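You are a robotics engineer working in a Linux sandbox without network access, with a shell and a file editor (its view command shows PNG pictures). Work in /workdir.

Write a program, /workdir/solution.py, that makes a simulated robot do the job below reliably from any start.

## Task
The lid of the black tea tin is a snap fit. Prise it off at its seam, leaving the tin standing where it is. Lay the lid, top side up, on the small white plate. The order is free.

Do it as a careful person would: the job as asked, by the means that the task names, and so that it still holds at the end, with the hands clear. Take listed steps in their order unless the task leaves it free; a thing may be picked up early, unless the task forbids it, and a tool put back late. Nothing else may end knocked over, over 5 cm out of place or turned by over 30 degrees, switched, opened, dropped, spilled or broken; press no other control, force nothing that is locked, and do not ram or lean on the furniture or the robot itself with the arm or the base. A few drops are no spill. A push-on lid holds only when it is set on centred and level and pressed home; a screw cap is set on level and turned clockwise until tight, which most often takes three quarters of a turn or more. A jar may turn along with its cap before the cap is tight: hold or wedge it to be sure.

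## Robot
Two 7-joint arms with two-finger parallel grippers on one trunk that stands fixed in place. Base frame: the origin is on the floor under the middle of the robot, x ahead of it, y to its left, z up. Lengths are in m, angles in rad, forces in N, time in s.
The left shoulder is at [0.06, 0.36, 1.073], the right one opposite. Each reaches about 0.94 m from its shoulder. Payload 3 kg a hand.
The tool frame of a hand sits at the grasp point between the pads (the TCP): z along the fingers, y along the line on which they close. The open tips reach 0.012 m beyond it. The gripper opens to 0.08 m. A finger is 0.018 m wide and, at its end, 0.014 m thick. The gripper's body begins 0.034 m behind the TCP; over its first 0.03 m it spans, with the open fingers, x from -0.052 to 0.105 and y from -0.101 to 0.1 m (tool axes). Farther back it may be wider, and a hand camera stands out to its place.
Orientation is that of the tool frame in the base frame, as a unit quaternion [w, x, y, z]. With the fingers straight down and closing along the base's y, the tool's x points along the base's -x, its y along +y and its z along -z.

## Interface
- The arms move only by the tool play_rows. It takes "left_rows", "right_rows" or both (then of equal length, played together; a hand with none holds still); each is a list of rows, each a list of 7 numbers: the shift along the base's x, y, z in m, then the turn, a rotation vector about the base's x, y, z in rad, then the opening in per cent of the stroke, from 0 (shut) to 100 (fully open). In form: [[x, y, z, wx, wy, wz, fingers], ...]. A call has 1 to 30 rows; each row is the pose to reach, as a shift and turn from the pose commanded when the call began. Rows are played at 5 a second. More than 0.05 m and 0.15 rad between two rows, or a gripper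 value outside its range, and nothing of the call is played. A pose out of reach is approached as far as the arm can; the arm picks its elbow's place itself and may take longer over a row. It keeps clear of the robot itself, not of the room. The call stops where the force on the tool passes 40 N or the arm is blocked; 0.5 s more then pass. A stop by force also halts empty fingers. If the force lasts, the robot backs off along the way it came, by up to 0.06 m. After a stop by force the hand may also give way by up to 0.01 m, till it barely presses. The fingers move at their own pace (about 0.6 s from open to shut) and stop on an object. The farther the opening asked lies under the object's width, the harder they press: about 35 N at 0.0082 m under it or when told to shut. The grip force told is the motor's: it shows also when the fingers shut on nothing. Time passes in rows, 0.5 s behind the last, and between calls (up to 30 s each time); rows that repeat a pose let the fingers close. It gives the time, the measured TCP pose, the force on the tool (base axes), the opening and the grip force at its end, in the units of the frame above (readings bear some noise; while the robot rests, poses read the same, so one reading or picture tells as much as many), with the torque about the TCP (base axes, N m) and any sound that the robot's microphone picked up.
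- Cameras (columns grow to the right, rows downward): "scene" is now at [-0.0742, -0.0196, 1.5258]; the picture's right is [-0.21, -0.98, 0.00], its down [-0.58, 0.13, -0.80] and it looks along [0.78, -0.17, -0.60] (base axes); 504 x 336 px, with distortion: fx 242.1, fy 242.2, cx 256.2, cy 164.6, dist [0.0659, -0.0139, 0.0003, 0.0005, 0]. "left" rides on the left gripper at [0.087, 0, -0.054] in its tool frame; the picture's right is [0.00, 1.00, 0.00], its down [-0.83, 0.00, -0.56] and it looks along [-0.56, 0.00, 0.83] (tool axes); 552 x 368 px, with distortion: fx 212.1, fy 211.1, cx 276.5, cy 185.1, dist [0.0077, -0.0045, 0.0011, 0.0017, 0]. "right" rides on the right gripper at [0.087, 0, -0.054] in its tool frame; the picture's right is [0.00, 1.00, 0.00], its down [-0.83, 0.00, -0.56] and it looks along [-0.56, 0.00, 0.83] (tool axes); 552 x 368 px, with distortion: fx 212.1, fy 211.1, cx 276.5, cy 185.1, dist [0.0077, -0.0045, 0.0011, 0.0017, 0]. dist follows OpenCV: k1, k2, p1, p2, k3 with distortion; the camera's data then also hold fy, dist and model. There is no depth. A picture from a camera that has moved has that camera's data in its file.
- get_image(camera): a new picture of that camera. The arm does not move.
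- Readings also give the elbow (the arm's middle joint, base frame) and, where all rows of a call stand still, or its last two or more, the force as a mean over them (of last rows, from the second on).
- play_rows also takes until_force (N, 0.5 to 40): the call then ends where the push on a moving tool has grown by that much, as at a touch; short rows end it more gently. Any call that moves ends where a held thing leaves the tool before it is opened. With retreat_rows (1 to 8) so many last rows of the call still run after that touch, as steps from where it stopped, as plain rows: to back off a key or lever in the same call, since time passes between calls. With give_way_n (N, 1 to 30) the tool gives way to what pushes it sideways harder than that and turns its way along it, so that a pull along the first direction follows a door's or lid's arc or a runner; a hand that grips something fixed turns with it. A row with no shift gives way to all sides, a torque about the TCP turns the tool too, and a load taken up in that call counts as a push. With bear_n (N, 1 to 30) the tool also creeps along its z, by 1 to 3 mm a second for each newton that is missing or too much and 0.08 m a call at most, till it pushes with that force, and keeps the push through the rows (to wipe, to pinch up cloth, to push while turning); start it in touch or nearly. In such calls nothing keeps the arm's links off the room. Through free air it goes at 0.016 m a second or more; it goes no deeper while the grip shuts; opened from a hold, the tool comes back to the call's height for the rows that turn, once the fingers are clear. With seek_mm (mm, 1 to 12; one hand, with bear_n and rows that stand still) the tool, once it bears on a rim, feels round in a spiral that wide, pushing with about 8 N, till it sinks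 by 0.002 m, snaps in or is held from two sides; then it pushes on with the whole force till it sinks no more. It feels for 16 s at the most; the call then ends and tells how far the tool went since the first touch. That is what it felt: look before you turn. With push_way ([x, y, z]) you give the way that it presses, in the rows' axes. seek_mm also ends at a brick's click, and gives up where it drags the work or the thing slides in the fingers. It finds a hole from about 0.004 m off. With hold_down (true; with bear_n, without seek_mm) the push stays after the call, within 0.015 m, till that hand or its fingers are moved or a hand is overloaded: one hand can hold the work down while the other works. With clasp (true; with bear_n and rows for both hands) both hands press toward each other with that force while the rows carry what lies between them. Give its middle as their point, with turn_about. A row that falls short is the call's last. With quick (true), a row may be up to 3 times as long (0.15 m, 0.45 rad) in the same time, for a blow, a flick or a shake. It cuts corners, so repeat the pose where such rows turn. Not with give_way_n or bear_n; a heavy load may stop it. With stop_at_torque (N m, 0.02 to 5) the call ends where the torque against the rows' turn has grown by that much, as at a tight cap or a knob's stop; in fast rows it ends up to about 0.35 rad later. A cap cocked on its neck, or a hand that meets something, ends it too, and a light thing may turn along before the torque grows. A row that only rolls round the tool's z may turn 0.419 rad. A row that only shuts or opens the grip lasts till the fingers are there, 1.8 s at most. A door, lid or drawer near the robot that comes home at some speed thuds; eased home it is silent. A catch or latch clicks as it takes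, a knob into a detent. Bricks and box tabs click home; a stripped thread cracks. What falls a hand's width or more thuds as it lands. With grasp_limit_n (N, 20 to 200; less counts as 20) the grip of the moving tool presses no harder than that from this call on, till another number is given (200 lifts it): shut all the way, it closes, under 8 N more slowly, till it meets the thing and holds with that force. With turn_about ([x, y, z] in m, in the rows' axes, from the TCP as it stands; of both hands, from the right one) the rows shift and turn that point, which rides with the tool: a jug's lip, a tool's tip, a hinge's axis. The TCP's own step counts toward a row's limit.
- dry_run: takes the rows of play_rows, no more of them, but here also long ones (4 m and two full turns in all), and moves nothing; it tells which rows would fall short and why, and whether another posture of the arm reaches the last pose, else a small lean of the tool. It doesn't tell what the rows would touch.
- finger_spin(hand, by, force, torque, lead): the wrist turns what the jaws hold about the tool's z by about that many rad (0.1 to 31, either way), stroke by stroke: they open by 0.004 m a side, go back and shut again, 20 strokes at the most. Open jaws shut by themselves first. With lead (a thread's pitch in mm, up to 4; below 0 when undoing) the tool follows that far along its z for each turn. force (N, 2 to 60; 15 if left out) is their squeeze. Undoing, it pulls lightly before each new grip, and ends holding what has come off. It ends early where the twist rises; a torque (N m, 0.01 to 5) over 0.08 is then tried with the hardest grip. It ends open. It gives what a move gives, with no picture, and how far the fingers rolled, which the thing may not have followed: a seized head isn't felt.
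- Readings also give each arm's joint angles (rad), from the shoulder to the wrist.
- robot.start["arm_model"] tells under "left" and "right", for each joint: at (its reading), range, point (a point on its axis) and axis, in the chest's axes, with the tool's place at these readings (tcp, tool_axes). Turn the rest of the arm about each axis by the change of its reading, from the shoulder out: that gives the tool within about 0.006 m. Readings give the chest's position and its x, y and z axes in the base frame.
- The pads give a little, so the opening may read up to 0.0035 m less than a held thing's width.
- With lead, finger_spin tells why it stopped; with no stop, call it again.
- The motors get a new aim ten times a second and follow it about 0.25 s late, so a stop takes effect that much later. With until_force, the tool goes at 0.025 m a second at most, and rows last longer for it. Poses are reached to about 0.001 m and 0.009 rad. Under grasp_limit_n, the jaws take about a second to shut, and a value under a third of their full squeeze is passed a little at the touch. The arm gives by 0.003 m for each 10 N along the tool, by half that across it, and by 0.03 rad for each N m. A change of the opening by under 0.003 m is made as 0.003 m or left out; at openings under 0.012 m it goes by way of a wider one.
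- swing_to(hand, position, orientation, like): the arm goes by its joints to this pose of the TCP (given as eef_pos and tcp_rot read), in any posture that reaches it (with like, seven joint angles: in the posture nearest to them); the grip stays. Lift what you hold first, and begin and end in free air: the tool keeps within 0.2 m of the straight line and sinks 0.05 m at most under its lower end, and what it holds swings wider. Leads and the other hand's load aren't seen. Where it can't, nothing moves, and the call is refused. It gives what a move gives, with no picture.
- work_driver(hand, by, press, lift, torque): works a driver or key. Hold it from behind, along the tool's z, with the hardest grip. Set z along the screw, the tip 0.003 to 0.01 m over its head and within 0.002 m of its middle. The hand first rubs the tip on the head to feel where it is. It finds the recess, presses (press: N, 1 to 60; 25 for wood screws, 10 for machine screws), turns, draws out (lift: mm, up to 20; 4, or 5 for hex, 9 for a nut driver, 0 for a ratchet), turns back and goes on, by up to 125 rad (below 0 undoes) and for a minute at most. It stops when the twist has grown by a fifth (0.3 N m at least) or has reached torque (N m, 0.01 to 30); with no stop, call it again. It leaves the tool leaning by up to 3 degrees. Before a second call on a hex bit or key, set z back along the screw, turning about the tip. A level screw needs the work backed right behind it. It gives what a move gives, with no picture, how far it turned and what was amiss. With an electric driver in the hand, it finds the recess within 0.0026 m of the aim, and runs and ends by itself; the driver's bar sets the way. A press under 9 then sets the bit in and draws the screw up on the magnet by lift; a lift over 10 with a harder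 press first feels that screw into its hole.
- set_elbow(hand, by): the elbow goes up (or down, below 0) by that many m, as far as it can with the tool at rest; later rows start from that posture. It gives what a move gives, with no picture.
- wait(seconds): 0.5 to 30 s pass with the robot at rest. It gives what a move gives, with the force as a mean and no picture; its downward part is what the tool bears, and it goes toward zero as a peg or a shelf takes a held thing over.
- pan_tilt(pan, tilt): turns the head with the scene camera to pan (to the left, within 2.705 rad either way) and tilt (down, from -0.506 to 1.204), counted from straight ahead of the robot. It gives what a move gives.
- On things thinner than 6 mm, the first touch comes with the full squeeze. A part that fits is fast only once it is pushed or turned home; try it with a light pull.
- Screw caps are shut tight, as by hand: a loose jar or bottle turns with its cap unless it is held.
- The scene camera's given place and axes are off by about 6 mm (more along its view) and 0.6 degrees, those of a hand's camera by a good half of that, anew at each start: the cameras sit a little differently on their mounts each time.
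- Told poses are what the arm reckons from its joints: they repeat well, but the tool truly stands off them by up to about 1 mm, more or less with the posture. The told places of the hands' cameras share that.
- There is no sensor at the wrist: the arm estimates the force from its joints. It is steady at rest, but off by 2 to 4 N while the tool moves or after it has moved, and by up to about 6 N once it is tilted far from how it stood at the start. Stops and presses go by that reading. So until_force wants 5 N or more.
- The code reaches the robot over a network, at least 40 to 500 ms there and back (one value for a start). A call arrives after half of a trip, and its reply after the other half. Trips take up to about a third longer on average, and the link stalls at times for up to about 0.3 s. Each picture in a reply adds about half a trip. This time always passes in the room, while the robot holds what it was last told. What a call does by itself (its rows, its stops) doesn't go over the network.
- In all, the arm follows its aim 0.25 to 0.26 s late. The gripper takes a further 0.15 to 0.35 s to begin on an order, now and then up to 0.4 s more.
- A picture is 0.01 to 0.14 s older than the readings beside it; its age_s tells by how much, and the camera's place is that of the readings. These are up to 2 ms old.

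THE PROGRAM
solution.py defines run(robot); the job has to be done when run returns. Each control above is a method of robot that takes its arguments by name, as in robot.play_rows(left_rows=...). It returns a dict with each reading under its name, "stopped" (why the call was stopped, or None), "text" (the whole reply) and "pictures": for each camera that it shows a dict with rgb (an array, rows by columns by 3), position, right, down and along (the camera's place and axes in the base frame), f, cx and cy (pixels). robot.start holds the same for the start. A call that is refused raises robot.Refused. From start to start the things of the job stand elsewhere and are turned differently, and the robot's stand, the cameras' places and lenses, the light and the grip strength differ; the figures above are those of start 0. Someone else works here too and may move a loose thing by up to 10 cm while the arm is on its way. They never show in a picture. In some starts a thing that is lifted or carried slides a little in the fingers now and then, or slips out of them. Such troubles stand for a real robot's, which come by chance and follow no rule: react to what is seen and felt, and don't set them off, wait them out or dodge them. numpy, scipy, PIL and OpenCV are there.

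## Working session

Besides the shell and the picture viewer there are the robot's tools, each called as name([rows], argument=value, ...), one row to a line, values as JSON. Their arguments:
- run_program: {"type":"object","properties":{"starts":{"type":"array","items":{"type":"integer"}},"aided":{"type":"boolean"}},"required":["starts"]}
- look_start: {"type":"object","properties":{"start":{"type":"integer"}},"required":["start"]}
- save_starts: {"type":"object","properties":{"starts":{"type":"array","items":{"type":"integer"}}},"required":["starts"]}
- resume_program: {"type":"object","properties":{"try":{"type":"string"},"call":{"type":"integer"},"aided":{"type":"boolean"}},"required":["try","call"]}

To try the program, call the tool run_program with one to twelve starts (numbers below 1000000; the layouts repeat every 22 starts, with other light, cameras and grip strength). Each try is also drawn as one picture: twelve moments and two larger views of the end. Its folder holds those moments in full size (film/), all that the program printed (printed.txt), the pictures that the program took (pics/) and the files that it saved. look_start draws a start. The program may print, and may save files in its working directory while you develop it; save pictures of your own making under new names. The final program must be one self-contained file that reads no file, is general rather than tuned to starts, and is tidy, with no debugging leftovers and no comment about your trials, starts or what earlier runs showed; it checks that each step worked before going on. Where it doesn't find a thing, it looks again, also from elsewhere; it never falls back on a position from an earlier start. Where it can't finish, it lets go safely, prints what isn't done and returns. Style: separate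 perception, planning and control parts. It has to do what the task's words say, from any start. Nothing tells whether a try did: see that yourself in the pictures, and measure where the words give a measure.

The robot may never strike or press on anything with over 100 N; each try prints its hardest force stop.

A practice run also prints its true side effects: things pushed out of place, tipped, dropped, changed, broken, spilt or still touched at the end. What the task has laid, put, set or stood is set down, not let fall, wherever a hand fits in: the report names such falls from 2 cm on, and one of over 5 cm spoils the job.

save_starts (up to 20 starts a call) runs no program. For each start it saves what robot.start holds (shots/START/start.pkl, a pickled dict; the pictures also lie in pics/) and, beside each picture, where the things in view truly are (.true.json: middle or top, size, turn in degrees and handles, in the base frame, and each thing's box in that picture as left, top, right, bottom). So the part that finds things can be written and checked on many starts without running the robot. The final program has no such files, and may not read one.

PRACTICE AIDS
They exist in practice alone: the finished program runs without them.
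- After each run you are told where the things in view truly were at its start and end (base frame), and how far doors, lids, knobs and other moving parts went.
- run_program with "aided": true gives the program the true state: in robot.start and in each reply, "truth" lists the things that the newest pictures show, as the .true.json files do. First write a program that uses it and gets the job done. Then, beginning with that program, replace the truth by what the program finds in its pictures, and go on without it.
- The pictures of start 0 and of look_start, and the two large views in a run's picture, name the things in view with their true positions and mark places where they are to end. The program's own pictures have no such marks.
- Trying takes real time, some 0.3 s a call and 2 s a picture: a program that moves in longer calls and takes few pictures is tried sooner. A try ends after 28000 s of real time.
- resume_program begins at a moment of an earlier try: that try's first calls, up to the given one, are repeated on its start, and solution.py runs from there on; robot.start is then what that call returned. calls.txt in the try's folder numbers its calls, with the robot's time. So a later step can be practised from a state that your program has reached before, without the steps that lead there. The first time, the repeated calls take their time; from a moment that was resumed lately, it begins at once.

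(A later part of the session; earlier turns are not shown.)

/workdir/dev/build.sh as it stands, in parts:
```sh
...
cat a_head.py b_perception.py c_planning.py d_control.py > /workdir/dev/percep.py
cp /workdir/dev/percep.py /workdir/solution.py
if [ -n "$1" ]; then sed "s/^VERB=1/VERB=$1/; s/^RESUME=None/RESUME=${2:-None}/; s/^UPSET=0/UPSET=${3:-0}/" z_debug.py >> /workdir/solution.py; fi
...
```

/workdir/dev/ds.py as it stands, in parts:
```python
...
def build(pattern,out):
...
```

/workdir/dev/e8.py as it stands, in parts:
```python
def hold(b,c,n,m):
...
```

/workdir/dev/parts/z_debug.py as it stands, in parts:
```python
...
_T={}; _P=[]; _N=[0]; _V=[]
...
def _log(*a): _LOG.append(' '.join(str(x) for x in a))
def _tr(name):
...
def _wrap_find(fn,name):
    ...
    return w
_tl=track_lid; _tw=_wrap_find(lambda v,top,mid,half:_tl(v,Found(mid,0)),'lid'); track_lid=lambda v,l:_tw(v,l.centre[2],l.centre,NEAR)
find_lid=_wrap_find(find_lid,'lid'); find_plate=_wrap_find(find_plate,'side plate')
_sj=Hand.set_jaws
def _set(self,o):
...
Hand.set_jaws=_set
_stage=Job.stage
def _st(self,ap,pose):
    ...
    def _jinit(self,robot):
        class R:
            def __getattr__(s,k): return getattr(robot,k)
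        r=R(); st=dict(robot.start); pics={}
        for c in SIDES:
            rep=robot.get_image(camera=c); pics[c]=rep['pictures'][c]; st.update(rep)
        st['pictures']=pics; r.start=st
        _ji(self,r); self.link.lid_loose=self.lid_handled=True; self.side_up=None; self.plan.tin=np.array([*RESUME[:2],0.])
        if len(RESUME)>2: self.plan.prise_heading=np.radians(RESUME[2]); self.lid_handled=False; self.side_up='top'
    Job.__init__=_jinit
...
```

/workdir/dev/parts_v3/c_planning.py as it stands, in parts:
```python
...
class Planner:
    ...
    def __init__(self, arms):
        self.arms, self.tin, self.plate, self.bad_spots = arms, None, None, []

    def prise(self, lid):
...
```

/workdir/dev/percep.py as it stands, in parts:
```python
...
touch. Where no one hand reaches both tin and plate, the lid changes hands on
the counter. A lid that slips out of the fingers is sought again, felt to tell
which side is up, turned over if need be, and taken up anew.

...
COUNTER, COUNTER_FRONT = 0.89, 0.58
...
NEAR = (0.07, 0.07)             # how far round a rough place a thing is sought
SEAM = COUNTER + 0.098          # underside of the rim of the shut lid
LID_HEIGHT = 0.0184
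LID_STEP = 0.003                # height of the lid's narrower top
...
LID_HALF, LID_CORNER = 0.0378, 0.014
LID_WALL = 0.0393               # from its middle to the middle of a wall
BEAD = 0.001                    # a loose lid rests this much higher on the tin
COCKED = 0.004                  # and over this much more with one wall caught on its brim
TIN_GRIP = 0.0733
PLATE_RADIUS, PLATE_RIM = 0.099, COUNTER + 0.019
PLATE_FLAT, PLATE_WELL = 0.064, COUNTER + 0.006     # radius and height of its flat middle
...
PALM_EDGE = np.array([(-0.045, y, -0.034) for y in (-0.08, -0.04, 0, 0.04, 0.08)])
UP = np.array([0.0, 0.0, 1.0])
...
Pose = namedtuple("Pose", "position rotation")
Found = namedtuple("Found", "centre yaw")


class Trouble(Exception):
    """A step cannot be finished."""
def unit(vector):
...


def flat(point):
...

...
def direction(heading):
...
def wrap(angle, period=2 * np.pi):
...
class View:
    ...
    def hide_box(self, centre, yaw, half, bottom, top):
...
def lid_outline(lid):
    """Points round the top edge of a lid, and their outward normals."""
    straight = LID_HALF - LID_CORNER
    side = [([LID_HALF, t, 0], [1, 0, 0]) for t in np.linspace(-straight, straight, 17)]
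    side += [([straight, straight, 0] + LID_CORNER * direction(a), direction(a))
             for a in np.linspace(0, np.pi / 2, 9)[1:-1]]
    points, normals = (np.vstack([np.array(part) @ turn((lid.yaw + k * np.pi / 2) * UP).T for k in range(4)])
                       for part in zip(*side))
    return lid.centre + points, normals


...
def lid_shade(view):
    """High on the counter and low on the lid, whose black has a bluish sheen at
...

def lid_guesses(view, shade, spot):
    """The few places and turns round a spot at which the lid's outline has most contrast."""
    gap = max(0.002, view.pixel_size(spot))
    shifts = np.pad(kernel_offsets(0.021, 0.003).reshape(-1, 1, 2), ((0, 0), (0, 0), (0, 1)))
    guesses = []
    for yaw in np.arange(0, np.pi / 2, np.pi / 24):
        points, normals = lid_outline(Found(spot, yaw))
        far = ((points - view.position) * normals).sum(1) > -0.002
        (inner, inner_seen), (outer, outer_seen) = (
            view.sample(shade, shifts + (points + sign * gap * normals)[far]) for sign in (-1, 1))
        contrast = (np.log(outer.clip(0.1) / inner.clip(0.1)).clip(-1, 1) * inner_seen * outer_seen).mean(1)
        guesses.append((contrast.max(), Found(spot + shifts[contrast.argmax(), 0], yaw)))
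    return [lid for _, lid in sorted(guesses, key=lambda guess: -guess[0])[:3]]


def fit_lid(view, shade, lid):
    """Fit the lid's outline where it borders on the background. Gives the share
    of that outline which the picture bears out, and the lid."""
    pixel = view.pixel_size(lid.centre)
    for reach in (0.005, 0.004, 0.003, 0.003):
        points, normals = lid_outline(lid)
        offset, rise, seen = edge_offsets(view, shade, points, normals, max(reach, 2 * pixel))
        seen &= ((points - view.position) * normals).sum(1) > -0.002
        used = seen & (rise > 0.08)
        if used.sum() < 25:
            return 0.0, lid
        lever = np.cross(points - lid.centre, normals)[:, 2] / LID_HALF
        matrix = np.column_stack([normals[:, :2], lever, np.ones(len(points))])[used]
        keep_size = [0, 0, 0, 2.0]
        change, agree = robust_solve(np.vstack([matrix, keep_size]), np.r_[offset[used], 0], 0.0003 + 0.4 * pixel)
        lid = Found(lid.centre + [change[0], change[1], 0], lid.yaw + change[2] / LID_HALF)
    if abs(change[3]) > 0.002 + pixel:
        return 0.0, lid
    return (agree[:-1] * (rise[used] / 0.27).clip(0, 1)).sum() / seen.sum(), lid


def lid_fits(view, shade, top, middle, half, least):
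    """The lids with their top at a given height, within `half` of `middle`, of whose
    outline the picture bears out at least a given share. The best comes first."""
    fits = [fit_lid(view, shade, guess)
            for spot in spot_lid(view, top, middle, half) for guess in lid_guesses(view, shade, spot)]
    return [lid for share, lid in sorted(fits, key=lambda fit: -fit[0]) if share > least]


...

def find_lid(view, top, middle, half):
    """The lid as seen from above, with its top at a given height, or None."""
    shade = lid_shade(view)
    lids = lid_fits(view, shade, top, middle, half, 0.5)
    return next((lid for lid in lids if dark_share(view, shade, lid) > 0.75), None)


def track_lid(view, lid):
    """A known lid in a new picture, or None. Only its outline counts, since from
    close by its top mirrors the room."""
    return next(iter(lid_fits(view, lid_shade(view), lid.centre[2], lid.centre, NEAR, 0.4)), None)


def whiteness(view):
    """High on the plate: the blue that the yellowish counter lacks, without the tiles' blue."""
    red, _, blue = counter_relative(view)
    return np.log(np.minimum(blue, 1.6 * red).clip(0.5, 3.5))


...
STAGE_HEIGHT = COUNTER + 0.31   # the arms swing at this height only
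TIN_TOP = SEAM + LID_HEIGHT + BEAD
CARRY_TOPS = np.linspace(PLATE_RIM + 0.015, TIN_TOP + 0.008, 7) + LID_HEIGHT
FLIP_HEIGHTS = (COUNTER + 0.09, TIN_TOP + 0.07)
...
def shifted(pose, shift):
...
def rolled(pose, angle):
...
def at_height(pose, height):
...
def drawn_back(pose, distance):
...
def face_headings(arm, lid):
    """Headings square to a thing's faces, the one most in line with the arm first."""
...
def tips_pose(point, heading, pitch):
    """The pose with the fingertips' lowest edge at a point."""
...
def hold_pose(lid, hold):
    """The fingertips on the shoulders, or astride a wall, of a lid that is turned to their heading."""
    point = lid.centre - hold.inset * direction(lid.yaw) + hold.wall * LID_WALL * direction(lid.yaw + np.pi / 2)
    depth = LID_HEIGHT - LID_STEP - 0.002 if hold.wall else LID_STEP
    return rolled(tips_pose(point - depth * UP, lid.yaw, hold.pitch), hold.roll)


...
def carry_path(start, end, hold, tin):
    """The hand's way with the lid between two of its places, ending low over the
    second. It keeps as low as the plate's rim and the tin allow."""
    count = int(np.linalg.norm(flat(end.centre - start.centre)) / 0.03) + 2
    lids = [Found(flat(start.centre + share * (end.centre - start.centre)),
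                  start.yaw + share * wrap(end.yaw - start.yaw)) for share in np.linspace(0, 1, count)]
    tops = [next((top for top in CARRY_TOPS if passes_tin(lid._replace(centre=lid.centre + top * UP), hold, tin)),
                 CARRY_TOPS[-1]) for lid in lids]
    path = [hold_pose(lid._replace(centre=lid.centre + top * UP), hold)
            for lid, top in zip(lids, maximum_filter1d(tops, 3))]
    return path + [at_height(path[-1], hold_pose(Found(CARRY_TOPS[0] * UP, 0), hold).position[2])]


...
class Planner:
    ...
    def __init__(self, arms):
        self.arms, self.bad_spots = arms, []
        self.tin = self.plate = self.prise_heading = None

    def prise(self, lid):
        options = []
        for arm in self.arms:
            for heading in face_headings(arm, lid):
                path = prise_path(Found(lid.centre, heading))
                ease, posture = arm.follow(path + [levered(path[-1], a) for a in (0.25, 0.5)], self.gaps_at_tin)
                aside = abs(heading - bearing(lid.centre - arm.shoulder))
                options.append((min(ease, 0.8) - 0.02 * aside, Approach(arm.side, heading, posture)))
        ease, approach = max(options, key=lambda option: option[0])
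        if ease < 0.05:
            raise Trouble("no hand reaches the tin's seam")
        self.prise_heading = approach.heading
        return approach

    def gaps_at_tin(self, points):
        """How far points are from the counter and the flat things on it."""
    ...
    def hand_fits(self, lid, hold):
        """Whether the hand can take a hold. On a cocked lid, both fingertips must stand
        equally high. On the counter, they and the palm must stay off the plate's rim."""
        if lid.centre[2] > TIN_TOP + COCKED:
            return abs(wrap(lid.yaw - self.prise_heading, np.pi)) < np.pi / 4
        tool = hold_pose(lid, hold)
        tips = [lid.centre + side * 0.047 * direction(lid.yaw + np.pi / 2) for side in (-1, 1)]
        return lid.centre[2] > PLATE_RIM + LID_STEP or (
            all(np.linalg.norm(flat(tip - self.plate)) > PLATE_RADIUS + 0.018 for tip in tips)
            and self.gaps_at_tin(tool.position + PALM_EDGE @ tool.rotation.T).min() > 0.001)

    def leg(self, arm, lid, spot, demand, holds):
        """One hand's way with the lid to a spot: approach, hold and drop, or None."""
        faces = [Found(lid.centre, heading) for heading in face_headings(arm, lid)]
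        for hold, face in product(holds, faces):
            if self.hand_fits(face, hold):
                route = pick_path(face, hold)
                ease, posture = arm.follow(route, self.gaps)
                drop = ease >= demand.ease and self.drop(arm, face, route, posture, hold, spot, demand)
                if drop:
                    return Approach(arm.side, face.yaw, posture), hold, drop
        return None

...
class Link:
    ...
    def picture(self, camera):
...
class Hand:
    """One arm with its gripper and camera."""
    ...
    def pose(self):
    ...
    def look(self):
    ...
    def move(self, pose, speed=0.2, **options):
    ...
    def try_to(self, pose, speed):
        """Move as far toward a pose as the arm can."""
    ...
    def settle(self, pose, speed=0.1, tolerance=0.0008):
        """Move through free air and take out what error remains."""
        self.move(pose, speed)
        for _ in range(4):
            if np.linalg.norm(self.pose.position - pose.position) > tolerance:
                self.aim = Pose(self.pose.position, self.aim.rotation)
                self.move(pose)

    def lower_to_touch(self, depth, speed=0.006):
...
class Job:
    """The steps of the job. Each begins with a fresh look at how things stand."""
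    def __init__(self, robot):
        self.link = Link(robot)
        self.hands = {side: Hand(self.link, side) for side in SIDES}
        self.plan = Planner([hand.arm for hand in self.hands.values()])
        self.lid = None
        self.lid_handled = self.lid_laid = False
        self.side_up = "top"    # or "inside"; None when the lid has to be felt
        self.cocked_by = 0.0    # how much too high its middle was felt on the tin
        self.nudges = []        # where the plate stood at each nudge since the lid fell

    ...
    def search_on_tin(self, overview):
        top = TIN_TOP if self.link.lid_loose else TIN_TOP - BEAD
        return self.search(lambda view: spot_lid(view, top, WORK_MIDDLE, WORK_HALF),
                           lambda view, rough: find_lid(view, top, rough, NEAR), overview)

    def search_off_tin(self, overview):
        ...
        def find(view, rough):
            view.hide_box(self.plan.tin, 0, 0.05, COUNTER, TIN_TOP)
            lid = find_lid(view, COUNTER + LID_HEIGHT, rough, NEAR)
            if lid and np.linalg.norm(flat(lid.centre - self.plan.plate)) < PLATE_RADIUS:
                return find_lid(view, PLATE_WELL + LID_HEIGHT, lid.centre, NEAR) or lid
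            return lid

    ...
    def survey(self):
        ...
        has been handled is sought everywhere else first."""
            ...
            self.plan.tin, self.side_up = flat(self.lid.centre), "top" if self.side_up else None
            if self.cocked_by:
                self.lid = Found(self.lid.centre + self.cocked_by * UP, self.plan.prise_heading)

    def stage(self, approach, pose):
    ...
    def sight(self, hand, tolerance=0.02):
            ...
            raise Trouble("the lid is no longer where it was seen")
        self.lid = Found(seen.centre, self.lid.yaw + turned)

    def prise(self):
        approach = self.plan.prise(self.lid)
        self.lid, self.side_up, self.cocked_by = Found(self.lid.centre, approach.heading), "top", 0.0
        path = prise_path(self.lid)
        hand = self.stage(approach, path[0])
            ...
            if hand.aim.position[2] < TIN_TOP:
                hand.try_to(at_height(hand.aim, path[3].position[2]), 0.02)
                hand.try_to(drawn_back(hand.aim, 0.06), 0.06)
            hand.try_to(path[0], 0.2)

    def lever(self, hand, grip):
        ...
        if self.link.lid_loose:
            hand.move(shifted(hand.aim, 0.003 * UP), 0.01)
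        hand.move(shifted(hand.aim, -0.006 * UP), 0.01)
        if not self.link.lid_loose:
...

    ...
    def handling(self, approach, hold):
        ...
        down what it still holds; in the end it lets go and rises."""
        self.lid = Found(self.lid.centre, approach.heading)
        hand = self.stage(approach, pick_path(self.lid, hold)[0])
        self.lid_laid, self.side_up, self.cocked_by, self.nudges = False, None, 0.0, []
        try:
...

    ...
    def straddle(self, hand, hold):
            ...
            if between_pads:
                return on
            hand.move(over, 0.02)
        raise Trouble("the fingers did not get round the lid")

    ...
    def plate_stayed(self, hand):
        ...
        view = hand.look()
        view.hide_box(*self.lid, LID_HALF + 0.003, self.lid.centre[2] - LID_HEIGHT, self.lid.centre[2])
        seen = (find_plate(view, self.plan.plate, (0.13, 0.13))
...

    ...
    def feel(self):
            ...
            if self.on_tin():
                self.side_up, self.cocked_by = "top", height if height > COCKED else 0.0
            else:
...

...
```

```bash
cd /workdir; for s in 22 35 38; do echo == $s; awk '/stage carry/{c++} c==1' runs/068_start$s/log.txt | head -22 | grep -v "stops so far: 1, the hardest at 4.\ N'\] lid" | cut -c1-190; done
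```

```text
== 22
#38 stage carry right heading -64 pitch 80 side_up top t70 lid(654 -303 986-1023 y-154 t14)
  #40 v7 find lid camz 1.27: err 0.3 0.9 yaw -0.2
  #42 v8 find lid camz 1.14: err -2.8 5.7 yaw -0.5
  #44 v9 find lid camz 1.10: err -6.2 9.7 yaw -0.0
  #51 jaws 92 right o79.3 g22 z1.0236 ez-0.2 ey0.0>-0.5 Fz20.5 lid(653 -300 985-1027 y-154 t14)
  #52 jaws 100 right o80.0 g0 z1.0239 ez0.1 ey-0.5>-0.8 Fz0.0 lid(654 -299 985-1028 y-153 t14)
  #54 v10 find lid camz 1.09: err -9.2 15.8 yaw -10.3
  #60 t104 play_rows ['stops so far: 1, the hardest at 42 N', 'stopped in row 3 (right hand): the force on the tool passed its limit at 42 N (the readings are from after the'] lid(648 -292 9
  #60 !! Trouble ('the right hand did not get where it should (stopped in row 3 (right hand): the force on the tool passed its limit at 42 N (the readings are from aft
  #60 jaws 100 right o80.1 g0 z1.0218 ez0.0 ey0.0>0.0 Fz-0.5 lid(648 -292 986-1027 y-162 t12)
  #62 jaws 100 right o80.1 g1 z1.2020 ez2.0 ey0.2>0.2 Fz-2.3 lid(613 -209 1166-1208 y-162 t12)
  #66 v11 find side plate camz 1.27: err -3.0 -1.2
  #71 v12 find lid camz 1.27: none
  #73 v13 find lid camz 1.27: err 204.1 86.4 yaw -9.7
== 35
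#39 stage carry right heading -15 pitch 55 side_up top t75 lid(841 -184 986-1024 y74 t15)
  #41 v7 find lid camz 1.30: err -0.1 2.8 yaw -0.1
  #43 v8 find lid camz 1.17: err -1.0 1.2 yaw 0.9
  #45 v9 find lid camz 1.13: err -5.0 2.8 yaw -1.7
  #52 jaws 92 right o77.3 g17 z1.0280 ez0.0 ey0.0>-0.1 Fz33.3 lid(839 -183 986-1022 y72 t13)
  #53 jaws 100 right o80.0 g0 z1.0285 ez0.5 ey-0.1>-0.4 Fz1.8 lid(839 -183 986-1022 y72 t13)
  #54 t103 play_rows ['stops so far: 1, the hardest at 40 N', 'stopped in row 6 (right hand): the force on the tool passed its limit at 40 N (the readings are from after the'] lid(839 -182 9
  #54 !! Trouble ('the right hand did not get where it should (stopped in row 6 (right hand): the force on the tool passed its limit at 40 N (the readings are from aft
  #54 jaws 100 right o80.0 g0 z1.0275 ez0.0 ey0.0>0.0 Fz4.3 lid(839 -182 985-1026 y73 t14)
  #56 jaws 100 right o80.0 g0 z1.2000 ez0.0 ey0.2>0.2 Fz-0.3 lid(753 -154 1151-1203 y72 t22)
  #60 v10 find side plate camz 1.28: err 3.7 -3.3
  #65 v11 find lid camz 1.28: none
== 38
#39 stage carry right heading 35 pitch 38 side_up top t78 lid(966 -270 985-1025 y-52 t15)
  #41 v7 find lid camz 1.31: err -2.6 -2.4 yaw -0.1
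  #43 v8 find lid camz 1.17: err -2.7 -1.5 yaw -0.3
  #45 v9 find lid camz 1.13: err -1.7 -0.3 yaw -1.1
  #52 jaws 92 right o79.0 g21 z1.0252 ez-0.1 ey0.0>0.0 Fz16.9 lid(965 -271 984-1029 y-51 t15)
  #53 jaws 100 right o80.0 g0 z1.0254 ez0.1 ey0.0>0.1 Fz-1.2 lid(965 -271 984-1030 y-51 t15)
  #55 v10 find lid camz 1.13: err -2.4 0.2 yaw -2.9
  #62 jaws 92 right o79.4 g28 z1.0252 ez0.0 ey0.0>0.5 Fz31.3 lid(965 -272 984-1031 y-52 t16)
  #63 jaws 100 right o80.1 g0 z1.0248 ez-0.4 ey0.5>0.7 Fz31.6 lid(966 -272 984-1032 y-52 t16)
  #65 v11 find lid camz 1.13: err -2.5 1.4 yaw -2.6
  #71 t131 play_rows ['stops so far: 1, the hardest at 42 N', 'stopped in row 3 (right hand): the force on the tool passed its limit at 42 N (the readings are from after the'] lid(965 -271 9
  #71 !! Trouble ('the right hand did not get where it should (stopped in row 3 (right hand): the force on the tool passed its limit at 42 N (the readings are from aft
  #71 jaws 100 right o80.1 g0 z1.0253 ez0.0 ey0.0>0.0 Fz2.9 lid(965 -271 984-1032 y-53 t16)
  #73 jaws 100 right o80.1 g0 z1.1987 ez-1.3 ey0.3>0.3 Fz-1.1 lid(889 -321 1157-1206 y-53 t17)
  #77 v12 find side plate camz 1.27: err 0.9 0.6grep: warning: stray \ before white space
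grep: warning: stray \ before white space
grep: warning: stray \ before white space
```

```bash
cd /workdir; cat > dev/sub.py <<'E'
def sub(p,pairs):
    s=open(p).read()
    for a,b in pairs:
        assert s.count(a)==1,(p,a,s.count(a))
        s=s.replace(a,b)
    open(p,'w').write(s)
E
python3 - <<'E'
import sys; sys.path.insert(0,'dev')
from sub import sub
sub('dev/parts/a_head.py',[
("COCKED = 0.004                  # and over this much more with one wall caught on its brim\n",
 "COCKED_RISE, COCKED_SLOPE = 0.008, 0.24     # with one wall caught on the tin's brim\n"),
('Found = namedtuple("Found", "centre yaw")\n',
 '# A thing as found. slope: the horizontal vector along which its top rises, per length.\nFound = namedtuple("Found", "centre yaw slope", defaults=(np.zeros(3),))\n'),
("""the counter. A lid that slips out of the fingers is sought again, felt to tell
which side is up, turned over if need be, and taken up anew.""",
"""the counter. A lid that slips out of the fingers, or that they fail to get, is
sought again, felt to tell how it lies, turned over if need be, and taken anew."""),
])
sub('dev/parts/b_perception.py',[
("    return lid.centre + points, normals\n","    return lid.centre + points + np.outer(points @ lid.slope, UP), normals\n"),
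("def lid_guesses(view, shade, spot):","def lid_guesses(view, shade, spot, slope):"),
("lid_outline(Found(spot, yaw))","lid_outline(Found(spot, yaw, slope))"),
("Found(spot + shifts[contrast.argmax(), 0], yaw)))","Found(spot + shifts[contrast.argmax(), 0], yaw, slope)))"),
("lid.yaw + change[2] / LID_HALF)","lid.yaw + change[2] / LID_HALF, lid.slope)"),
('''def lid_fits(view, shade, top, middle, half, least):
    """The lids with their top at a given height, within `half` of `middle`, of whose
    outline the picture bears out at least a given share. The best comes first."""
    fits = [fit_lid(view, shade, guess)
            for spot in spot_lid(view, top, middle, half) for guess in lid_guesses(view, shade, spot)]
''','''def lid_fits(view, shade, rough, least):
    """The lids near a rough one, and as high as that, of whose outline the
    picture bears out at least a given share. The best comes first."""
    fits = [fit_lid(view, shade, guess) for spot in spot_lid(view, rough.centre[2], rough.centre, NEAR)
            for guess in lid_guesses(view, shade, spot, rough.slope)]
'''),
('''def find_lid(view, top, middle, half):
    """The lid as seen from above, with its top at a given height, or None."""
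    shade = lid_shade(view)
    lids = lid_fits(view, shade, top, middle, half, 0.5)
''','''def find_lid(view, top, near):
    """The lid as seen from above, near a place and with its top at a given height, or None."""
    shade = lid_shade(view)
    lids = lid_fits(view, shade, Found(flat(near) + top * UP, 0.0), 0.5)
'''),
("lid_fits(view, lid_shade(view), lid.centre[2], lid.centre, NEAR, 0.4)","lid_fits(view, lid_shade(view), lid, 0.4)"),
])
sub('dev/parts/c_planning.py',[
('''    point = lid.centre - hold.inset * direction(lid.yaw) + hold.wall * LID_WALL * direction(lid.yaw + np.pi / 2)
    depth = LID_HEIGHT - LID_STEP - 0.002 if hold.wall else LID_STEP
    return rolled(tips_pose(point - depth * UP, lid.yaw, hold.pitch), hold.roll)
''','''    offset = hold.wall * LID_WALL * direction(lid.yaw + np.pi / 2) - hold.inset * direction(lid.yaw)
    depth = (LID_HEIGHT - LID_STEP - 0.002 if hold.wall else LID_STEP) - offset @ lid.slope
    return rolled(tips_pose(lid.centre + offset - depth * UP, lid.yaw, hold.pitch), hold.roll)
'''),
('''    path = [hold_pose(lid._replace(centre=lid.centre + top * UP), hold)
''','''    droop = 0.05 * np.linalg.norm(start.slope)
    path = [hold_pose(lid._replace(centre=lid.centre + (top + droop) * UP), hold)
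'''),
("        self.arms, self.bad_spots = arms, []\n        self.tin = self.plate = self.prise_heading = None\n",
 "        self.arms, self.tin, self.plate, self.bad_spots = arms, None, None, []\n"),
("        self.prise_heading = approach.heading\n",""),
('''        if lid.centre[2] > TIN_TOP + COCKED:
            return abs(wrap(lid.yaw - self.prise_heading, np.pi)) < np.pi / 4
        tool = hold_pose(lid, hold)
        tips = [lid.centre + side * 0.047 * direction(lid.yaw + np.pi / 2) for side in (-1, 1)]
        return lid.centre[2] > PLATE_RIM + LID_STEP or (
            all(np.linalg.norm(flat(tip - self.plate)) > PLATE_RADIUS + 0.018 for tip in tips)
            and self.gaps_at_tin(tool.position + PALM_EDGE @ tool.rotation.T).min() > 0.001)
''','''        tool, across = hold_pose(lid, hold), direction(lid.yaw + np.pi / 2)
        if lid.centre[2] > PLATE_RIM + LID_STEP:
            return abs(lid.slope @ across) < COCKED_SLOPE / 2
        tips = [lid.centre + side * 0.047 * across for side in (-1, 1)]
        return (all(np.linalg.norm(flat(tip - self.plate)) > PLATE_RADIUS + 0.018 for tip in tips)
                and self.gaps_at_tin(tool.position + PALM_EDGE @ tool.rotation.T).min() > 0.001)
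'''),
("faces = [Found(lid.centre, heading) for heading in face_headings(arm, lid)]","faces = [lid._replace(yaw=heading) for heading in face_headings(arm, lid)]"),
])
sub('dev/parts/d_control.py',[
('''        """Move through free air and take out what error remains."""
        self.move(pose, speed)
        for _ in range(4):
            if np.linalg.norm(self.pose.position - pose.position) > tolerance:
                self.aim = Pose(self.pose.position, self.aim.rotation)
                self.move(pose)
''','''        """Move through free air and take out what error remains, but force nothing."""
        self.move(pose, speed)
        held_up = 0.0
        for _ in range(4):
            error = self.pose.position - pose.position
            if np.linalg.norm(error) < tolerance:
                return
            held_up += error[2]
            if held_up > 0.003:
                raise Trouble(f"something is in the {self.side} hand's way")
            self.aim = Pose(self.pose.position, self.aim.rotation)
            self.move(pose)
'''),
("        self.lid = None\n        self.lid_handled = self.lid_laid = False\n","        self.lid = self.prise_heading = None\n        self.lid_handled = self.lid_cocked = self.lid_laid = False\n"),
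("        self.cocked_by = 0.0    # how much too high its middle was felt on the tin\n",""),
('''            if self.cocked_by:
                self.lid = Found(self.lid.centre + self.cocked_by * UP, self.plan.prise_heading)
''','''            if self.lid_cocked:
                self.lid = Found(self.lid.centre + COCKED_RISE * UP, self.prise_heading,
                                 -COCKED_SLOPE * direction(self.prise_heading))
'''),
("find_lid(view, top, rough, NEAR), overview)","find_lid(view, top, rough), overview)"),
("find_lid(view, COUNTER + LID_HEIGHT, rough, NEAR)","find_lid(view, COUNTER + LID_HEIGHT, rough)"),
("find_lid(view, PLATE_WELL + LID_HEIGHT, lid.centre, NEAR)","find_lid(view, PLATE_WELL + LID_HEIGHT, lid.centre)"),
("        self.lid = Found(seen.centre, self.lid.yaw + turned)\n","        self.lid = seen._replace(yaw=self.lid.yaw + turned)\n"),
('''        self.lid, self.side_up, self.cocked_by = Found(self.lid.centre, approach.heading), "top", 0.0
''','''        self.lid, self.prise_heading = Found(self.lid.centre, approach.heading), approach.heading
        self.side_up, self.lid_cocked = "top", False
'''),
('''        self.lid = Found(self.lid.centre, approach.heading)
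        hand = self.stage(approach, pick_path''','''        self.lid = self.lid._replace(yaw=approach.heading)
        hand = self.stage(approach, pick_path'''),
("self.lid_laid, self.side_up, self.cocked_by, self.nudges = False, None, 0.0, []","self.lid_laid, self.lid_cocked, self.side_up, self.nudges = False, False, None, []"),
('''                return on
''','''                return at_height(on, max(on.position[2], hand.pose.position[2] - 0.002))
'''),
("view.hide_box(*self.lid, LID_HALF + 0.003, self.lid.centre[2] - LID_HEIGHT, self.lid.centre[2])",
 "view.hide_box(self.lid.centre, self.lid.yaw, LID_HALF + 0.003, CARRY_TOPS[0] - LID_HEIGHT, CARRY_TOPS[0])"),
('''self.side_up, self.cocked_by = "top", height if height > COCKED else 0.0''','''self.side_up, self.lid_cocked = "top", height > COCKED_RISE / 2'''),
])
sub('dev/parts/z_debug.py',[("self.plan.prise_heading=","self.prise_heading="),
("_tl=track_lid; _tw=_wrap_find(lambda v,top,mid,half:_tl(v,Found(mid,0)),'lid'); track_lid=lambda v,l:_tw(v,l.centre[2],l.centre,NEAR)",
 "_tl=track_lid; _tw=_wrap_find(lambda v,l:_tl(v,Found(*l)),'lid'); track_lid=lambda v,l:_tw(v,tuple(l))"),
("_stage=Job.stage","""_se=Hand.settle; _mv=Hand.move; _E=[None]
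def _mv2(self,pose,*a,**k):
    _mv(self,pose,*a,**k)
    if _E[0] is not None: _E[0].append((self.pose.position-pose.position)[2]*1000)
def _se2(self,*a,**k):
    _E[0]=[]
    try: _se(self,*a,**k)
    finally:
        _log('  #%d settle ez'%_N[0],' '.join('%.1f'%e for e in _E[0]),'Fz %.0f'%self.link.state[self.side+'_wrist_force'][2]); _E[0]=None
Hand.settle=_se2; Hand.move=_mv2
_stage=Job.stage""")])
E
cat > dev/cock.sh <<'X'
#!/bin/bash
cd /workdir; dev/build.sh 2; python3 - <<'E'
s=open('solution.py').read()
a="            hand.move(shifted(hand.aim, 0.003 * UP), 0.01)\n"
assert a in s
s=s.replace(a,"            a0=hand.aim; hand.try_to(shifted(a0, 0.011 * UP), 0.01); hand.try_to(shifted(hand.aim, 0.004 * unit(flat(a0.rotation[:,2]))), 0.01); hand.try_to(shifted(hand.aim, -0.011 * UP), 0.01); _log('cock',_tr('lid'))\n")
open('solution.py','w').write(s)
E
X
chmod +x dev/cock.sh; dev/cock.sh; awk 'length>120' dev/percep.py
```

```text
(no output)
```

run_program(starts=[22,35,38,28], aided=true)

```text
start 22: the program ran to its end; ended at 1046 s after 560 calls; force stops 0; side effects: tea tin/cap is still touched; picture: runs/069_start22/film.png
truly, at the start (base frame, m): tea tin middle [0.652, -0.298, 0.946], turned -154.0 degrees; lid middle [0.652, -0.298, 0.997], turned -154.0 degrees; side plate middle [0.728, 0.013, 0.9], turned 58.0 degrees; table spoon middle [0.64, -0.402, 0.895], turned -90.0 degrees
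truly, at the end (base frame, m): tea tin middle [0.653, -0.298, 0.946], turned -153.0 degrees; lid middle [0.366, 0.521, 1.197], turned 87.0 degrees; side plate middle [0.728, 0.013, 0.9], turned 58.0 degrees
truly, parts that move: pot cabinet drawer slides from 0 (shut) to 390 (open) mm: 0 at the start, 0 to 0 on the way, 0 at the end; gas range oven dial turns from 0 (shut) to 260 (open) degrees: 0 at the start, 0 to 0 on the way, 0 at the end
Not done: the lid is not laid on the plate; the lid was not felt where it was seen.
troubles 7

start 35: the program ran to its end; ended at 310 s after 151 calls; force stops 0; side effects: none; picture: runs/069_start35/film.png
truly, at the start (base frame, m): tea tin middle [0.835, -0.183, 0.946], turned 73.0 degrees; lid middle [0.835, -0.183, 0.997], turned 73.0 degrees; side plate middle [0.803, 0.12, 0.9], turned 21.0 degrees
truly, at the end (base frame, m): tea tin middle [0.836, -0.181, 0.946], turned 73.0 degrees; lid middle [0.807, 0.117, 0.905], turned 124.0 degrees; side plate middle [0.803, 0.12, 0.9], turned 21.0 degrees
truly, parts that move: pot cabinet drawer slides from 0 (shut) to 390 (open) mm: 0 at the start, 0 to 0 on the way, 0 at the end; gas range oven dial turns from 0 (shut) to 260 (open) degrees: 0 at the start, 0 to 0 on the way, 0 at the end
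troubles 1

start 38: the program ran to its end; ended at 1263 s after 587 calls; force stops 0; side effects: none; picture: runs/069_start38/film.png
truly, at the start (base frame, m): tea tin middle [0.961, -0.273, 0.946], turned -53.0 degrees; lid middle [0.961, -0.273, 0.997], turned -53.0 degrees; side plate middle [0.845, 0.181, 0.9], turned 107.0 degrees
truly, at the end (base frame, m): tea tin middle [0.961, -0.273, 0.946], turned -53.0 degrees; lid middle [0.964, -0.271, 1.004], turned -53.0 degrees; side plate middle [0.845, 0.181, 0.9], turned 107.0 degrees
truly, parts that move: pot cabinet drawer slides from 0 (shut) to 390 (open) mm: 0 at the start, 0 to 0 on the way, 0 at the end
Not done: the lid is not laid on the plate; the fingers did not get round the lid.
troubles 7

start 28: the program ran to its end; ended at 1203 s after 657 calls; force stops 0; side effects: none; picture: runs/069_start28/film.png
truly, at the start (base frame, m): tea tin middle [0.81, -0.063, 0.946], turned 23.0 degrees; lid middle [0.81, -0.063, 0.997], turned 23.0 degrees; side plate middle [0.688, 0.249, 0.9], turned 93.0 degrees; table spoon middle [0.802, -0.196, 0.895], turned -90.0 degrees; pot cabinet drawer middle [0.762, -0.118, 0.762], slid to 0.0 (shut 0.0, open 0.39)
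truly, at the end (base frame, m): tea tin middle [0.81, -0.062, 0.946], turned 22.0 degrees; lid middle [0.811, -0.062, 0.998], turned 23.0 degrees; side plate middle [0.688, 0.249, 0.9], turned 93.0 degrees
truly, parts that move: pot cabinet drawer slides from 0 (shut) to 390 (open) mm: 0 at the start, 0 to 0 on the way, 0 at the end
Not done: the lid is not laid on the plate; the fingers did not get round the lid.
troubles 7
```

```bash
cd /workdir; for d in runs/069*; do echo "== $d"; awk '/cock/{c=1} c' $d/log.txt | grep -E "cock|stage|!!|touch|heard|^end|settle|jaws 92|find lid camz 1.[01]" | cut -c1-120 | head -38; done
```

```text
== runs/069_start22
cock lid(655 -304 986-1025 y-153 t15)
#39 stage carry left heading -61 pitch 55 side_up top t72 lid(655 -304 986-1025 y-153 t15)
  #43 settle ez -0.7 Fz 1
  #44 v8 find lid camz 1.16: err -0.4 1.2 yaw -0.1
  #46 v9 find lid camz 1.12: err -1.4 4.4 yaw 0.2
  #49 !! Trouble ("something is in the left hand's way",)
  #49 settle ez 1.6 1.3 1.1 Fz 5
#126 stage feel right heading 6 pitch 80 side_up None t223 lid(365 521 1157-1237 y87 t54)
  #129 settle ez -0.3 Fz -2
  #132 touch False tipz 0.9973 F [ 0.7  0.1 -1.8] lid(365 521 1157-1237 y87 t54)
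  #132 !! Trouble ('the lid was not felt where it was seen',)
#210 stage feel right heading 6 pitch 80 side_up None t380 lid(365 521 1157-1237 y87 t55)
  #214 settle ez -0.0 0.1 Fz -2
  #217 touch False tipz 0.9972 F [ 0.1  0.3 -4. ] lid(365 521 1157-1237 y87 t55)
  #217 !! Trouble ('the lid was not felt where it was seen',)
#297 stage feel right heading 6 pitch 80 side_up None t540 lid(365 521 1157-1237 y87 t56)
  #300 settle ez -0.1 Fz -0
  #303 touch False tipz 0.9980 F [-0.6 -0.3 -0.3] lid(366 521 1157-1237 y87 t56)
  #303 !! Trouble ('the lid was not felt where it was seen',)
#379 stage feel right heading 6 pitch 80 side_up None t694 lid(366 521 1157-1237 y87 t56)
  #382 settle ez -0.3 Fz -2
  #385 touch False tipz 0.9967 F [-0.1 -1.5 -2.4] lid(366 521 1157-1237 y87 t56)
  #385 !! Trouble ('the lid was not felt where it was seen',)
#459 stage feel right heading 6 pitch 80 side_up None t848 lid(366 521 1157-1238 y87 t57)
  #462 settle ez -0.5 Fz -4
  #465 touch False tipz 0.9978 F [ 0.9 -1.2 -0.7] lid(366 521 1157-1238 y87 t57)
  #465 !! Trouble ('the lid was not felt where it was seen',)
#549 stage feel right heading 6 pitch 80 side_up None t1013 lid(366 521 1156-1237 y87 t57)
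  #553 settle ez -0.1 0.2 Fz -3
  #556 touch False tipz 0.9976 F [ 1.1 -0.4  0.5] lid(366 521 1157-1238 y87 t57)
  #556 !! Trouble ('the lid was not felt where it was seen',)
end lid(366 521 1157-1238 y87 t57) tea(653 -298 890-1003 y-153 t0)
== runs/069_start28
cock lid(813 -68 986-1025 y23 t15)
#49 stage carry left heading -71 pitch 46 side_up top t82 lid(813 -68 986-1025 y23 t15)
  #53 settle ez -0.4 Fz 3
  #54 v10 find lid camz 1.17: err -0.2 0.8 yaw -0.7
  #56 v11 find lid camz 1.13: err -0.3 1.9 yaw -0.4
  #58 !! Trouble ("something is in the left hand's way",)
  #58 settle ez 2.1 2.0 Fz 9
#87 stage feel right heading 21 pitch 70 side_up None t154 lid(812 -67 986-1022 y23 t13)
  #90 settle ez -0.5 Fz -0
  #92 touch True tipz 1.0160 F [1.1 1.2 1.5] lid(812 -67 986-1022 y23 t13)
#122 stage carry left heading -68 pitch 38 side_up top t232 lid(812 -67 986-1022 y23 t13)
  #126 settle ez -0.4 Fz 1
  #127 v19 find lid camz 1.18: err 1.4 -1.7 yaw 0.1
  #129 v20 find lid camz 1.14: err 1.6 -2.3 yaw -0.3
  #134 settle ez -0.1 -0.0 -0.0 0.2 -0.0 Fz 0
  #136 jaws 92 left o74.0 g0 z1.0289 ez-0.3 ey-0.3>-0.3 Fz3.1 lid(812 -67 986-1022 y23 t13)
  #139 v21 find lid camz 1.14: err 1.6 -2.3 yaw -0.3
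  #144 settle ez -0.2 -0.1 -0.1 -0.1 1.0 Fz 0
  #146 jaws 92 left o74.0 g0 z1.0301 ez0.9 ey0.0>-0.1 Fz2.2 lid(812 -67 986-1022 y23 t13)
  #149 v22 find lid camz 1.14: err 1.2 -2.8 yaw 0.1
  #154 settle ez 0.6 -0.1 -0.2 0.6 -0.3 Fz 1
  #156 jaws 92 left o74.0 g0 z1.0287 ez-0.5 ey0.1>0.1 Fz1.8 lid(812 -67 986-1022 y23 t13)
  #158 !! Trouble ('the fingers did not get round the lid',)
#187 stage feel right heading 21 pitch 70 side_up None t337 lid(812 -67 986-1022 y23 t13)
  #190 settle ez -0.3 Fz -1
  #192 touch True tipz 1.0165 F [1.7 0.8 2.7] lid(812 -67 986-1022 y23 t13)
#222 stage carry left heading -68 pitch 38 side_up top t414 lid(812 -67 986-1022 y23 t13)
  #227 settle ez -0.6 0.4 Fz -0
  #228 v30 find lid camz 1.18: err 1.3 -1.8 yaw 0.3
  #230 v31 find lid camz 1.14: err 1.4 -2.4 yaw -0.2
  #231 settle ez 0.1 Fz 2
  #233 jaws 92 left o74.0 g0 z1.0295 ez0.3 ey-0.2>-0.2 Fz1.6 lid(812 -67 986-1022 y23 t13)
  #236 v32 find lid camz 1.14: err 1.2 -2.4 yaw -0.5
  #241 settle ez 0.4 0.3 0.2 -0.6 0.5 Fz 0
  #243 jaws 92 left o74.0 g0 z1.0292 ez-0.0 ey0.1>0.1 Fz2.3 lid(812 -67 986-1022 y23 t13)
  #246 v33 find lid camz 1.14: err 0.8 -2.3 yaw -0.7
  #251 settle ez 0.4 -0.3 -0.3 0.4 0.3 Fz 1
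  #253 jaws 92 left o74.0 g0 z1.0292 ez-0.0 ey-0.1>-0.1 Fz2.3 lid(812 -67 986-1022 y23 t13)
== runs/069_start35
cock lid(842 -184 986-1024 y73 t15)
#39 stage carry right heading -18 pitch 55 side_up top t76 lid(842 -184 986-1024 y73 t15)
  #42 settle ez -0.0 Fz 0
  #43 v8 find lid camz 1.17: err -1.4 0.5 yaw 0.2
  #45 v9 find lid camz 1.13: err -0.2 0.2 yaw -0.1
  #46 !! Trouble ("something is in the right hand's way",)
  #46 settle ez 3.9 Fz 6
#71 stage feel right heading 13 pitch 80 side_up None t143 lid(841 -184 986-1023 y73 t14)
  #74 settle ez -0.2 Fz 0
  #76 touch True tipz 1.0172 F [-0.3 -0.4  2.3] lid(841 -184 986-1023 y73 t13)
#102 stage carry right heading -18 pitch 55 side_up top t218 lid(841 -184 986-1022 y73 t13)
  #105 settle ez 0.2 Fz -0
  #106 v15 find lid camz 1.18: err 3.1 -0.4 yaw 0.4
  #108 v16 find lid camz 1.13: err 3.3 -0.8 yaw -0.3
  #109 settle ez -0.2 Fz 0
  #111 jaws 92 right o73.9 g0 z1.0300 ez0.1 ey0.2>0.3 Fz0.2 lid(840 -182 986-1023 y75 t13)
  #114 v17 find lid camz 1.13: err 3.1 -0.7 yaw -0.2
  #119 settle ez -0.1 0.4 0.0 -0.1 -0.1 Fz -1
  #121 jaws 92 right o74.2 g1 z1.0299 ez0.0 ey0.2>0.6 Fz0.9 lid(841 -182 984-1031 y74 t15)
  #124 v18 find lid camz 1.14: err 2.1 -0.7 yaw -0.9
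  #129 settle ez -0.2 -0.1 -0.4 0.7 -0.5 Fz -1
  #131 jaws 92 right o77.0 g18 z1.0295 ez-0.4 ey-0.3>-0.2 Fz-0.6 lid(840 -182 986-1024 y75 t13)
  #134 jaws 92 right o77.0 g18 z1.0273 ez-0.1 ey-0.5>-0.7 Fz-0.5 lid(840 -182 986-1022 y74 t13)
  #140 touch True tipz 0.9126 F [-1.8  0.2  3.2] lid(807 117 896-914 y124 t0)
end lid(807 117 896-914 y124 t0) tea(836 -181 890-1003 y73 t0)
== runs/069_start38
cock lid(966 -270 986-1024 y-52 t14)
#37 stage carry right heading 35 pitch 38 side_up top t75 lid(966 -270 986-1024 y-52 t14)
  #40 settle ez -0.1 Fz 1
  #41 v8 find lid camz 1.17: err -1.9 -0.4 yaw -1.3
  #43 v9 find lid camz 1.13: err -2.0 -0.8 yaw -0.8
  #44 !! Trouble ("something is in the right hand's way",)
  #44 settle ez 3.3 Fz 5
#69 stage feel right heading 6 pitch 46 side_up None t147 lid(966 -270 986-1022 y-52 t13)
  #72 settle ez -0.3 Fz 0
  #74 touch True tipz 1.0160 F [ 1.8 -0.8  0.9] lid(966 -270 986-1022 y-52 t13)
#100 stage carry right heading 37 pitch 38 side_up top t227 lid(966 -270 986-1022 y-52 t13)
  #103 settle ez -0.4 Fz -2
  #104 v15 find lid camz 1.19: err -0.1 0.5 yaw -0.2
  #106 v16 find lid camz 1.15: err -0.1 0.3 yaw -0.5
  #111 settle ez -0.5 0.5 0.3 -0.8 0.1 Fz 0
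  #113 jaws 92 right o74.0 g0 z1.0322 ez1.0 ey-0.8>-0.6 Fz-2.3 lid(966 -270 986-1022 y-52 t13)
  #116 v17 find lid camz 1.15: err -0.2 0.8 yaw -0.7
  #121 settle ez 0.3 0.2 -0.8 0.6 0.5 Fz -1
  #123 jaws 92 right o74.0 g0 z1.0309 ez-0.3 ey-0.1>-0.1 Fz-0.3 lid(966 -270 986-1022 y-52 t13)
  #126 v18 find lid camz 1.15: err -0.2 0.6 yaw -0.7
  #131 settle ez 0.4 -0.3 -0.2 -0.3 0.8 Fz 1
  #133 jaws 92 right o74.0 g0 z1.0316 ez0.4 ey0.6>0.4 Fz0.7 lid(966 -270 986-1022 y-52 t13)
  #135 !! Trouble ('the fingers did not get round the lid',)
#160 stage feel right heading 6 pitch 46 side_up None t343 lid(966 -270 986-1022 y-52 t13)
  #163 settle ez -0.2 Fz 1
  #165 touch True tipz 1.0152 F [1.3 1.4 1.6] lid(965 -270 986-1022 y-53 t13)
#191 stage carry right heading 37 pitch 38 side_up top t422 lid(965 -270 986-1022 y-53 t13)
  #194 settle ez -0.6 Fz 0
  #195 v24 find lid camz 1.19: err 0.4 0.4 yaw 0.1
  #197 v25 find lid camz 1.15: err 0.8 0.2 yaw 0.4
  #202 settle ez -0.2 -0.1 -0.1 -0.2 0.9 Fz 1
  #204 jaws 92 right o73.7 g0 z1.0318 ez0.6 ey-0.6>-0.6 Fz-0.9 lid(965 -270 986-1022 y-53 t13)
  #207 v26 find lid camz 1.15: err 0.9 0.3 yaw 0.5
  #212 settle ez 0.3 0.4 -0.7 0.2 0.2 Fz -0
  #214 jaws 92 right o73.7 g0 z1.0314 ez0.2 ey0.7>0.7 Fz1.7 lid(965 -270 986-1022 y-53 t13)
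  #217 v27 find lid camz 1.15: err 0.9 0.2 yaw 0.3
  #222 settle ez 0.5 -0.2 -0.2 -0.2 0.1 Fz -1
  #224 jaws 92 right o73.7 g0 z1.0319 ez0.7 ey-0.2>-0.2 Fz-0.2 lid(965 -270 986-1022 y-53 t13)
```

```bash
cd /workdir; grep -c "COCKED_RISE" dev/parts/*.py; python3 - <<'E'
import sys; sys.path.insert(0,'dev')
from sub import sub
sub('dev/parts/a_head.py',[("COCKED_RISE, COCKED_SLOPE = 0.008, 0.24 ","COCKED_RISE, COCKED_SLOPE = 0.0057, 0.23")])
sub('dev/parts/b_perception.py',[
('''def whiteness(view):''','''def cocked(lid):
    """A lid on the tin, tipped along its heading so that its near wall stands on the brim."""
    ahead = direction(lid.yaw)
    return Found(flat(lid.centre) + 0.005 * ahead + (TIN_TOP + COCKED_RISE) * UP, lid.yaw, -COCKED_SLOPE * ahead)


def sits_cocked(view, lid):
    """Whether a lid that was just prised loose looks cocked rather than level."""
    shade = lid_shade(view)
    return fit_lid(view, shade, cocked(lid))[0] > fit_lid(view, shade, lid)[0]


def whiteness(view):''')])
sub('dev/parts/c_planning.py',[("TIN_TOP = SEAM + LID_HEIGHT + BEAD\n","")])
sub('dev/parts/a_head.py',[("TIN_GRIP = 0.0733\n","TIN_TOP, TIN_GRIP = SEAM + LID_HEIGHT + BEAD, 0.0733\n")])
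sub('dev/parts/d_control.py',[
('''                self.lid = Found(self.lid.centre + COCKED_RISE * UP, self.prise_heading,
                                 -COCKED_SLOPE * direction(self.prise_heading))
''','''                self.lid = cocked(Found(self.lid.centre, self.prise_heading))
'''),
('''                hand.try_to(at_height(hand.aim, path[3].position[2]), 0.02)
                hand.try_to(drawn_back(hand.aim, 0.06), 0.06)
            hand.try_to(path[0], 0.2)
''','''                self.back_off(hand, path[2])
            hand.try_to(path[0], 0.2)

    def back_off(self, hand, front):
        """Draw the open fingers out from under the rim, and see from the front how the lid sits."""
        hand.try_to(at_height(hand.aim, front.position[2]), 0.02)
        hand.try_to(drawn_back(hand.aim, 0.06), 0.06)
        hand.try_to(front, 0.1)
        self.lid_cocked = self.link.lid_loose and sits_cocked(hand.look(), self.lid)
'''),
])
sub('dev/parts/z_debug.py',[("_sj=Hand.set_jaws","""_sc=sits_cocked
def sits_cocked(view,lid):
    sh=lid_shade(view); a=fit_lid(view,sh,cocked(lid)); b=fit_lid(view,sh,lid); r=_sc(view,lid)
    _V.append(('lid',{**view.picture,'rgb':np.asarray(view.picture['rgb'])},view.position,view.axes,view.free>0,('cock',tuple(lid)),_T.get('lid'),tuple((a if r else b)[1])))
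    _log('  #%d v%d SITS'%(_N[0],len(_V)-1),r,'cocked %.2f level %.2f'%(a[0],b[0]),_tr('lid')); return r
_sj=Hand.set_jaws""")])
E
dev/cock.sh; awk 'length>120' dev/percep.py; sed -n 24,50p dev/parts/a_head.py
```

```text
dev/parts/a_head.py:1
dev/parts/b_perception.py:0
dev/parts/c_planning.py:0
dev/parts/d_control.py:2
dev/parts/z_debug.py:0
dev/parts/z_drops.py:0
# The workplace and the things.
COUNTER, COUNTER_FRONT = 0.89, 0.58
WORK_MIDDLE, WORK_HALF = np.array([0.84, -0.04, 0.0]), (0.28, 0.45)
NEAR = (0.07, 0.07)             # how far round a rough place a thing is sought
SEAM = COUNTER + 0.098          # underside of the rim of the shut lid
LID_HEIGHT = 0.0184
LID_STEP = 0.003                # height of the lid's narrower top
LID_GRIP = 0.0768               # opening of the jaws on that top
WALL_GRIP = 0.003               # and on one of the lid's walls
LID_HALF, LID_CORNER = 0.0378, 0.014
LID_WALL = 0.0393               # from its middle to the middle of a wall
BEAD = 0.001                    # a loose lid rests this much higher on the tin
COCKED_RISE, COCKED_SLOPE = 0.0057, 0.23    # with one wall caught on the tin's brim
TIN_TOP, TIN_GRIP = SEAM + LID_HEIGHT + BEAD, 0.0733
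PLATE_RADIUS, PLATE_RIM = 0.099, COUNTER + 0.019
PLATE_FLAT, PLATE_WELL = 0.064, COUNTER + 0.006     # radius and height of its flat middle
LEANS_IN = 0.085                # a lid seen within this radius on the plate leans inward

# The gripper, in its tool frame.
TIP, FINGER_HALF = 0.0122, 0.00875
PAD_CORNER = np.array([FINGER_HALF, 0.0094, -0.004])    # y from the pad's face
PALM_EDGE = np.array([(-0.045, y, -0.034) for y in (-0.08, -0.04, 0, 0.04, 0.08)])

UP = np.array([0.0, 0.0, 1.0])
SIDES = {"left": 1, "right": -1}

Pose = namedtuple("Pose", "position rotation")
```

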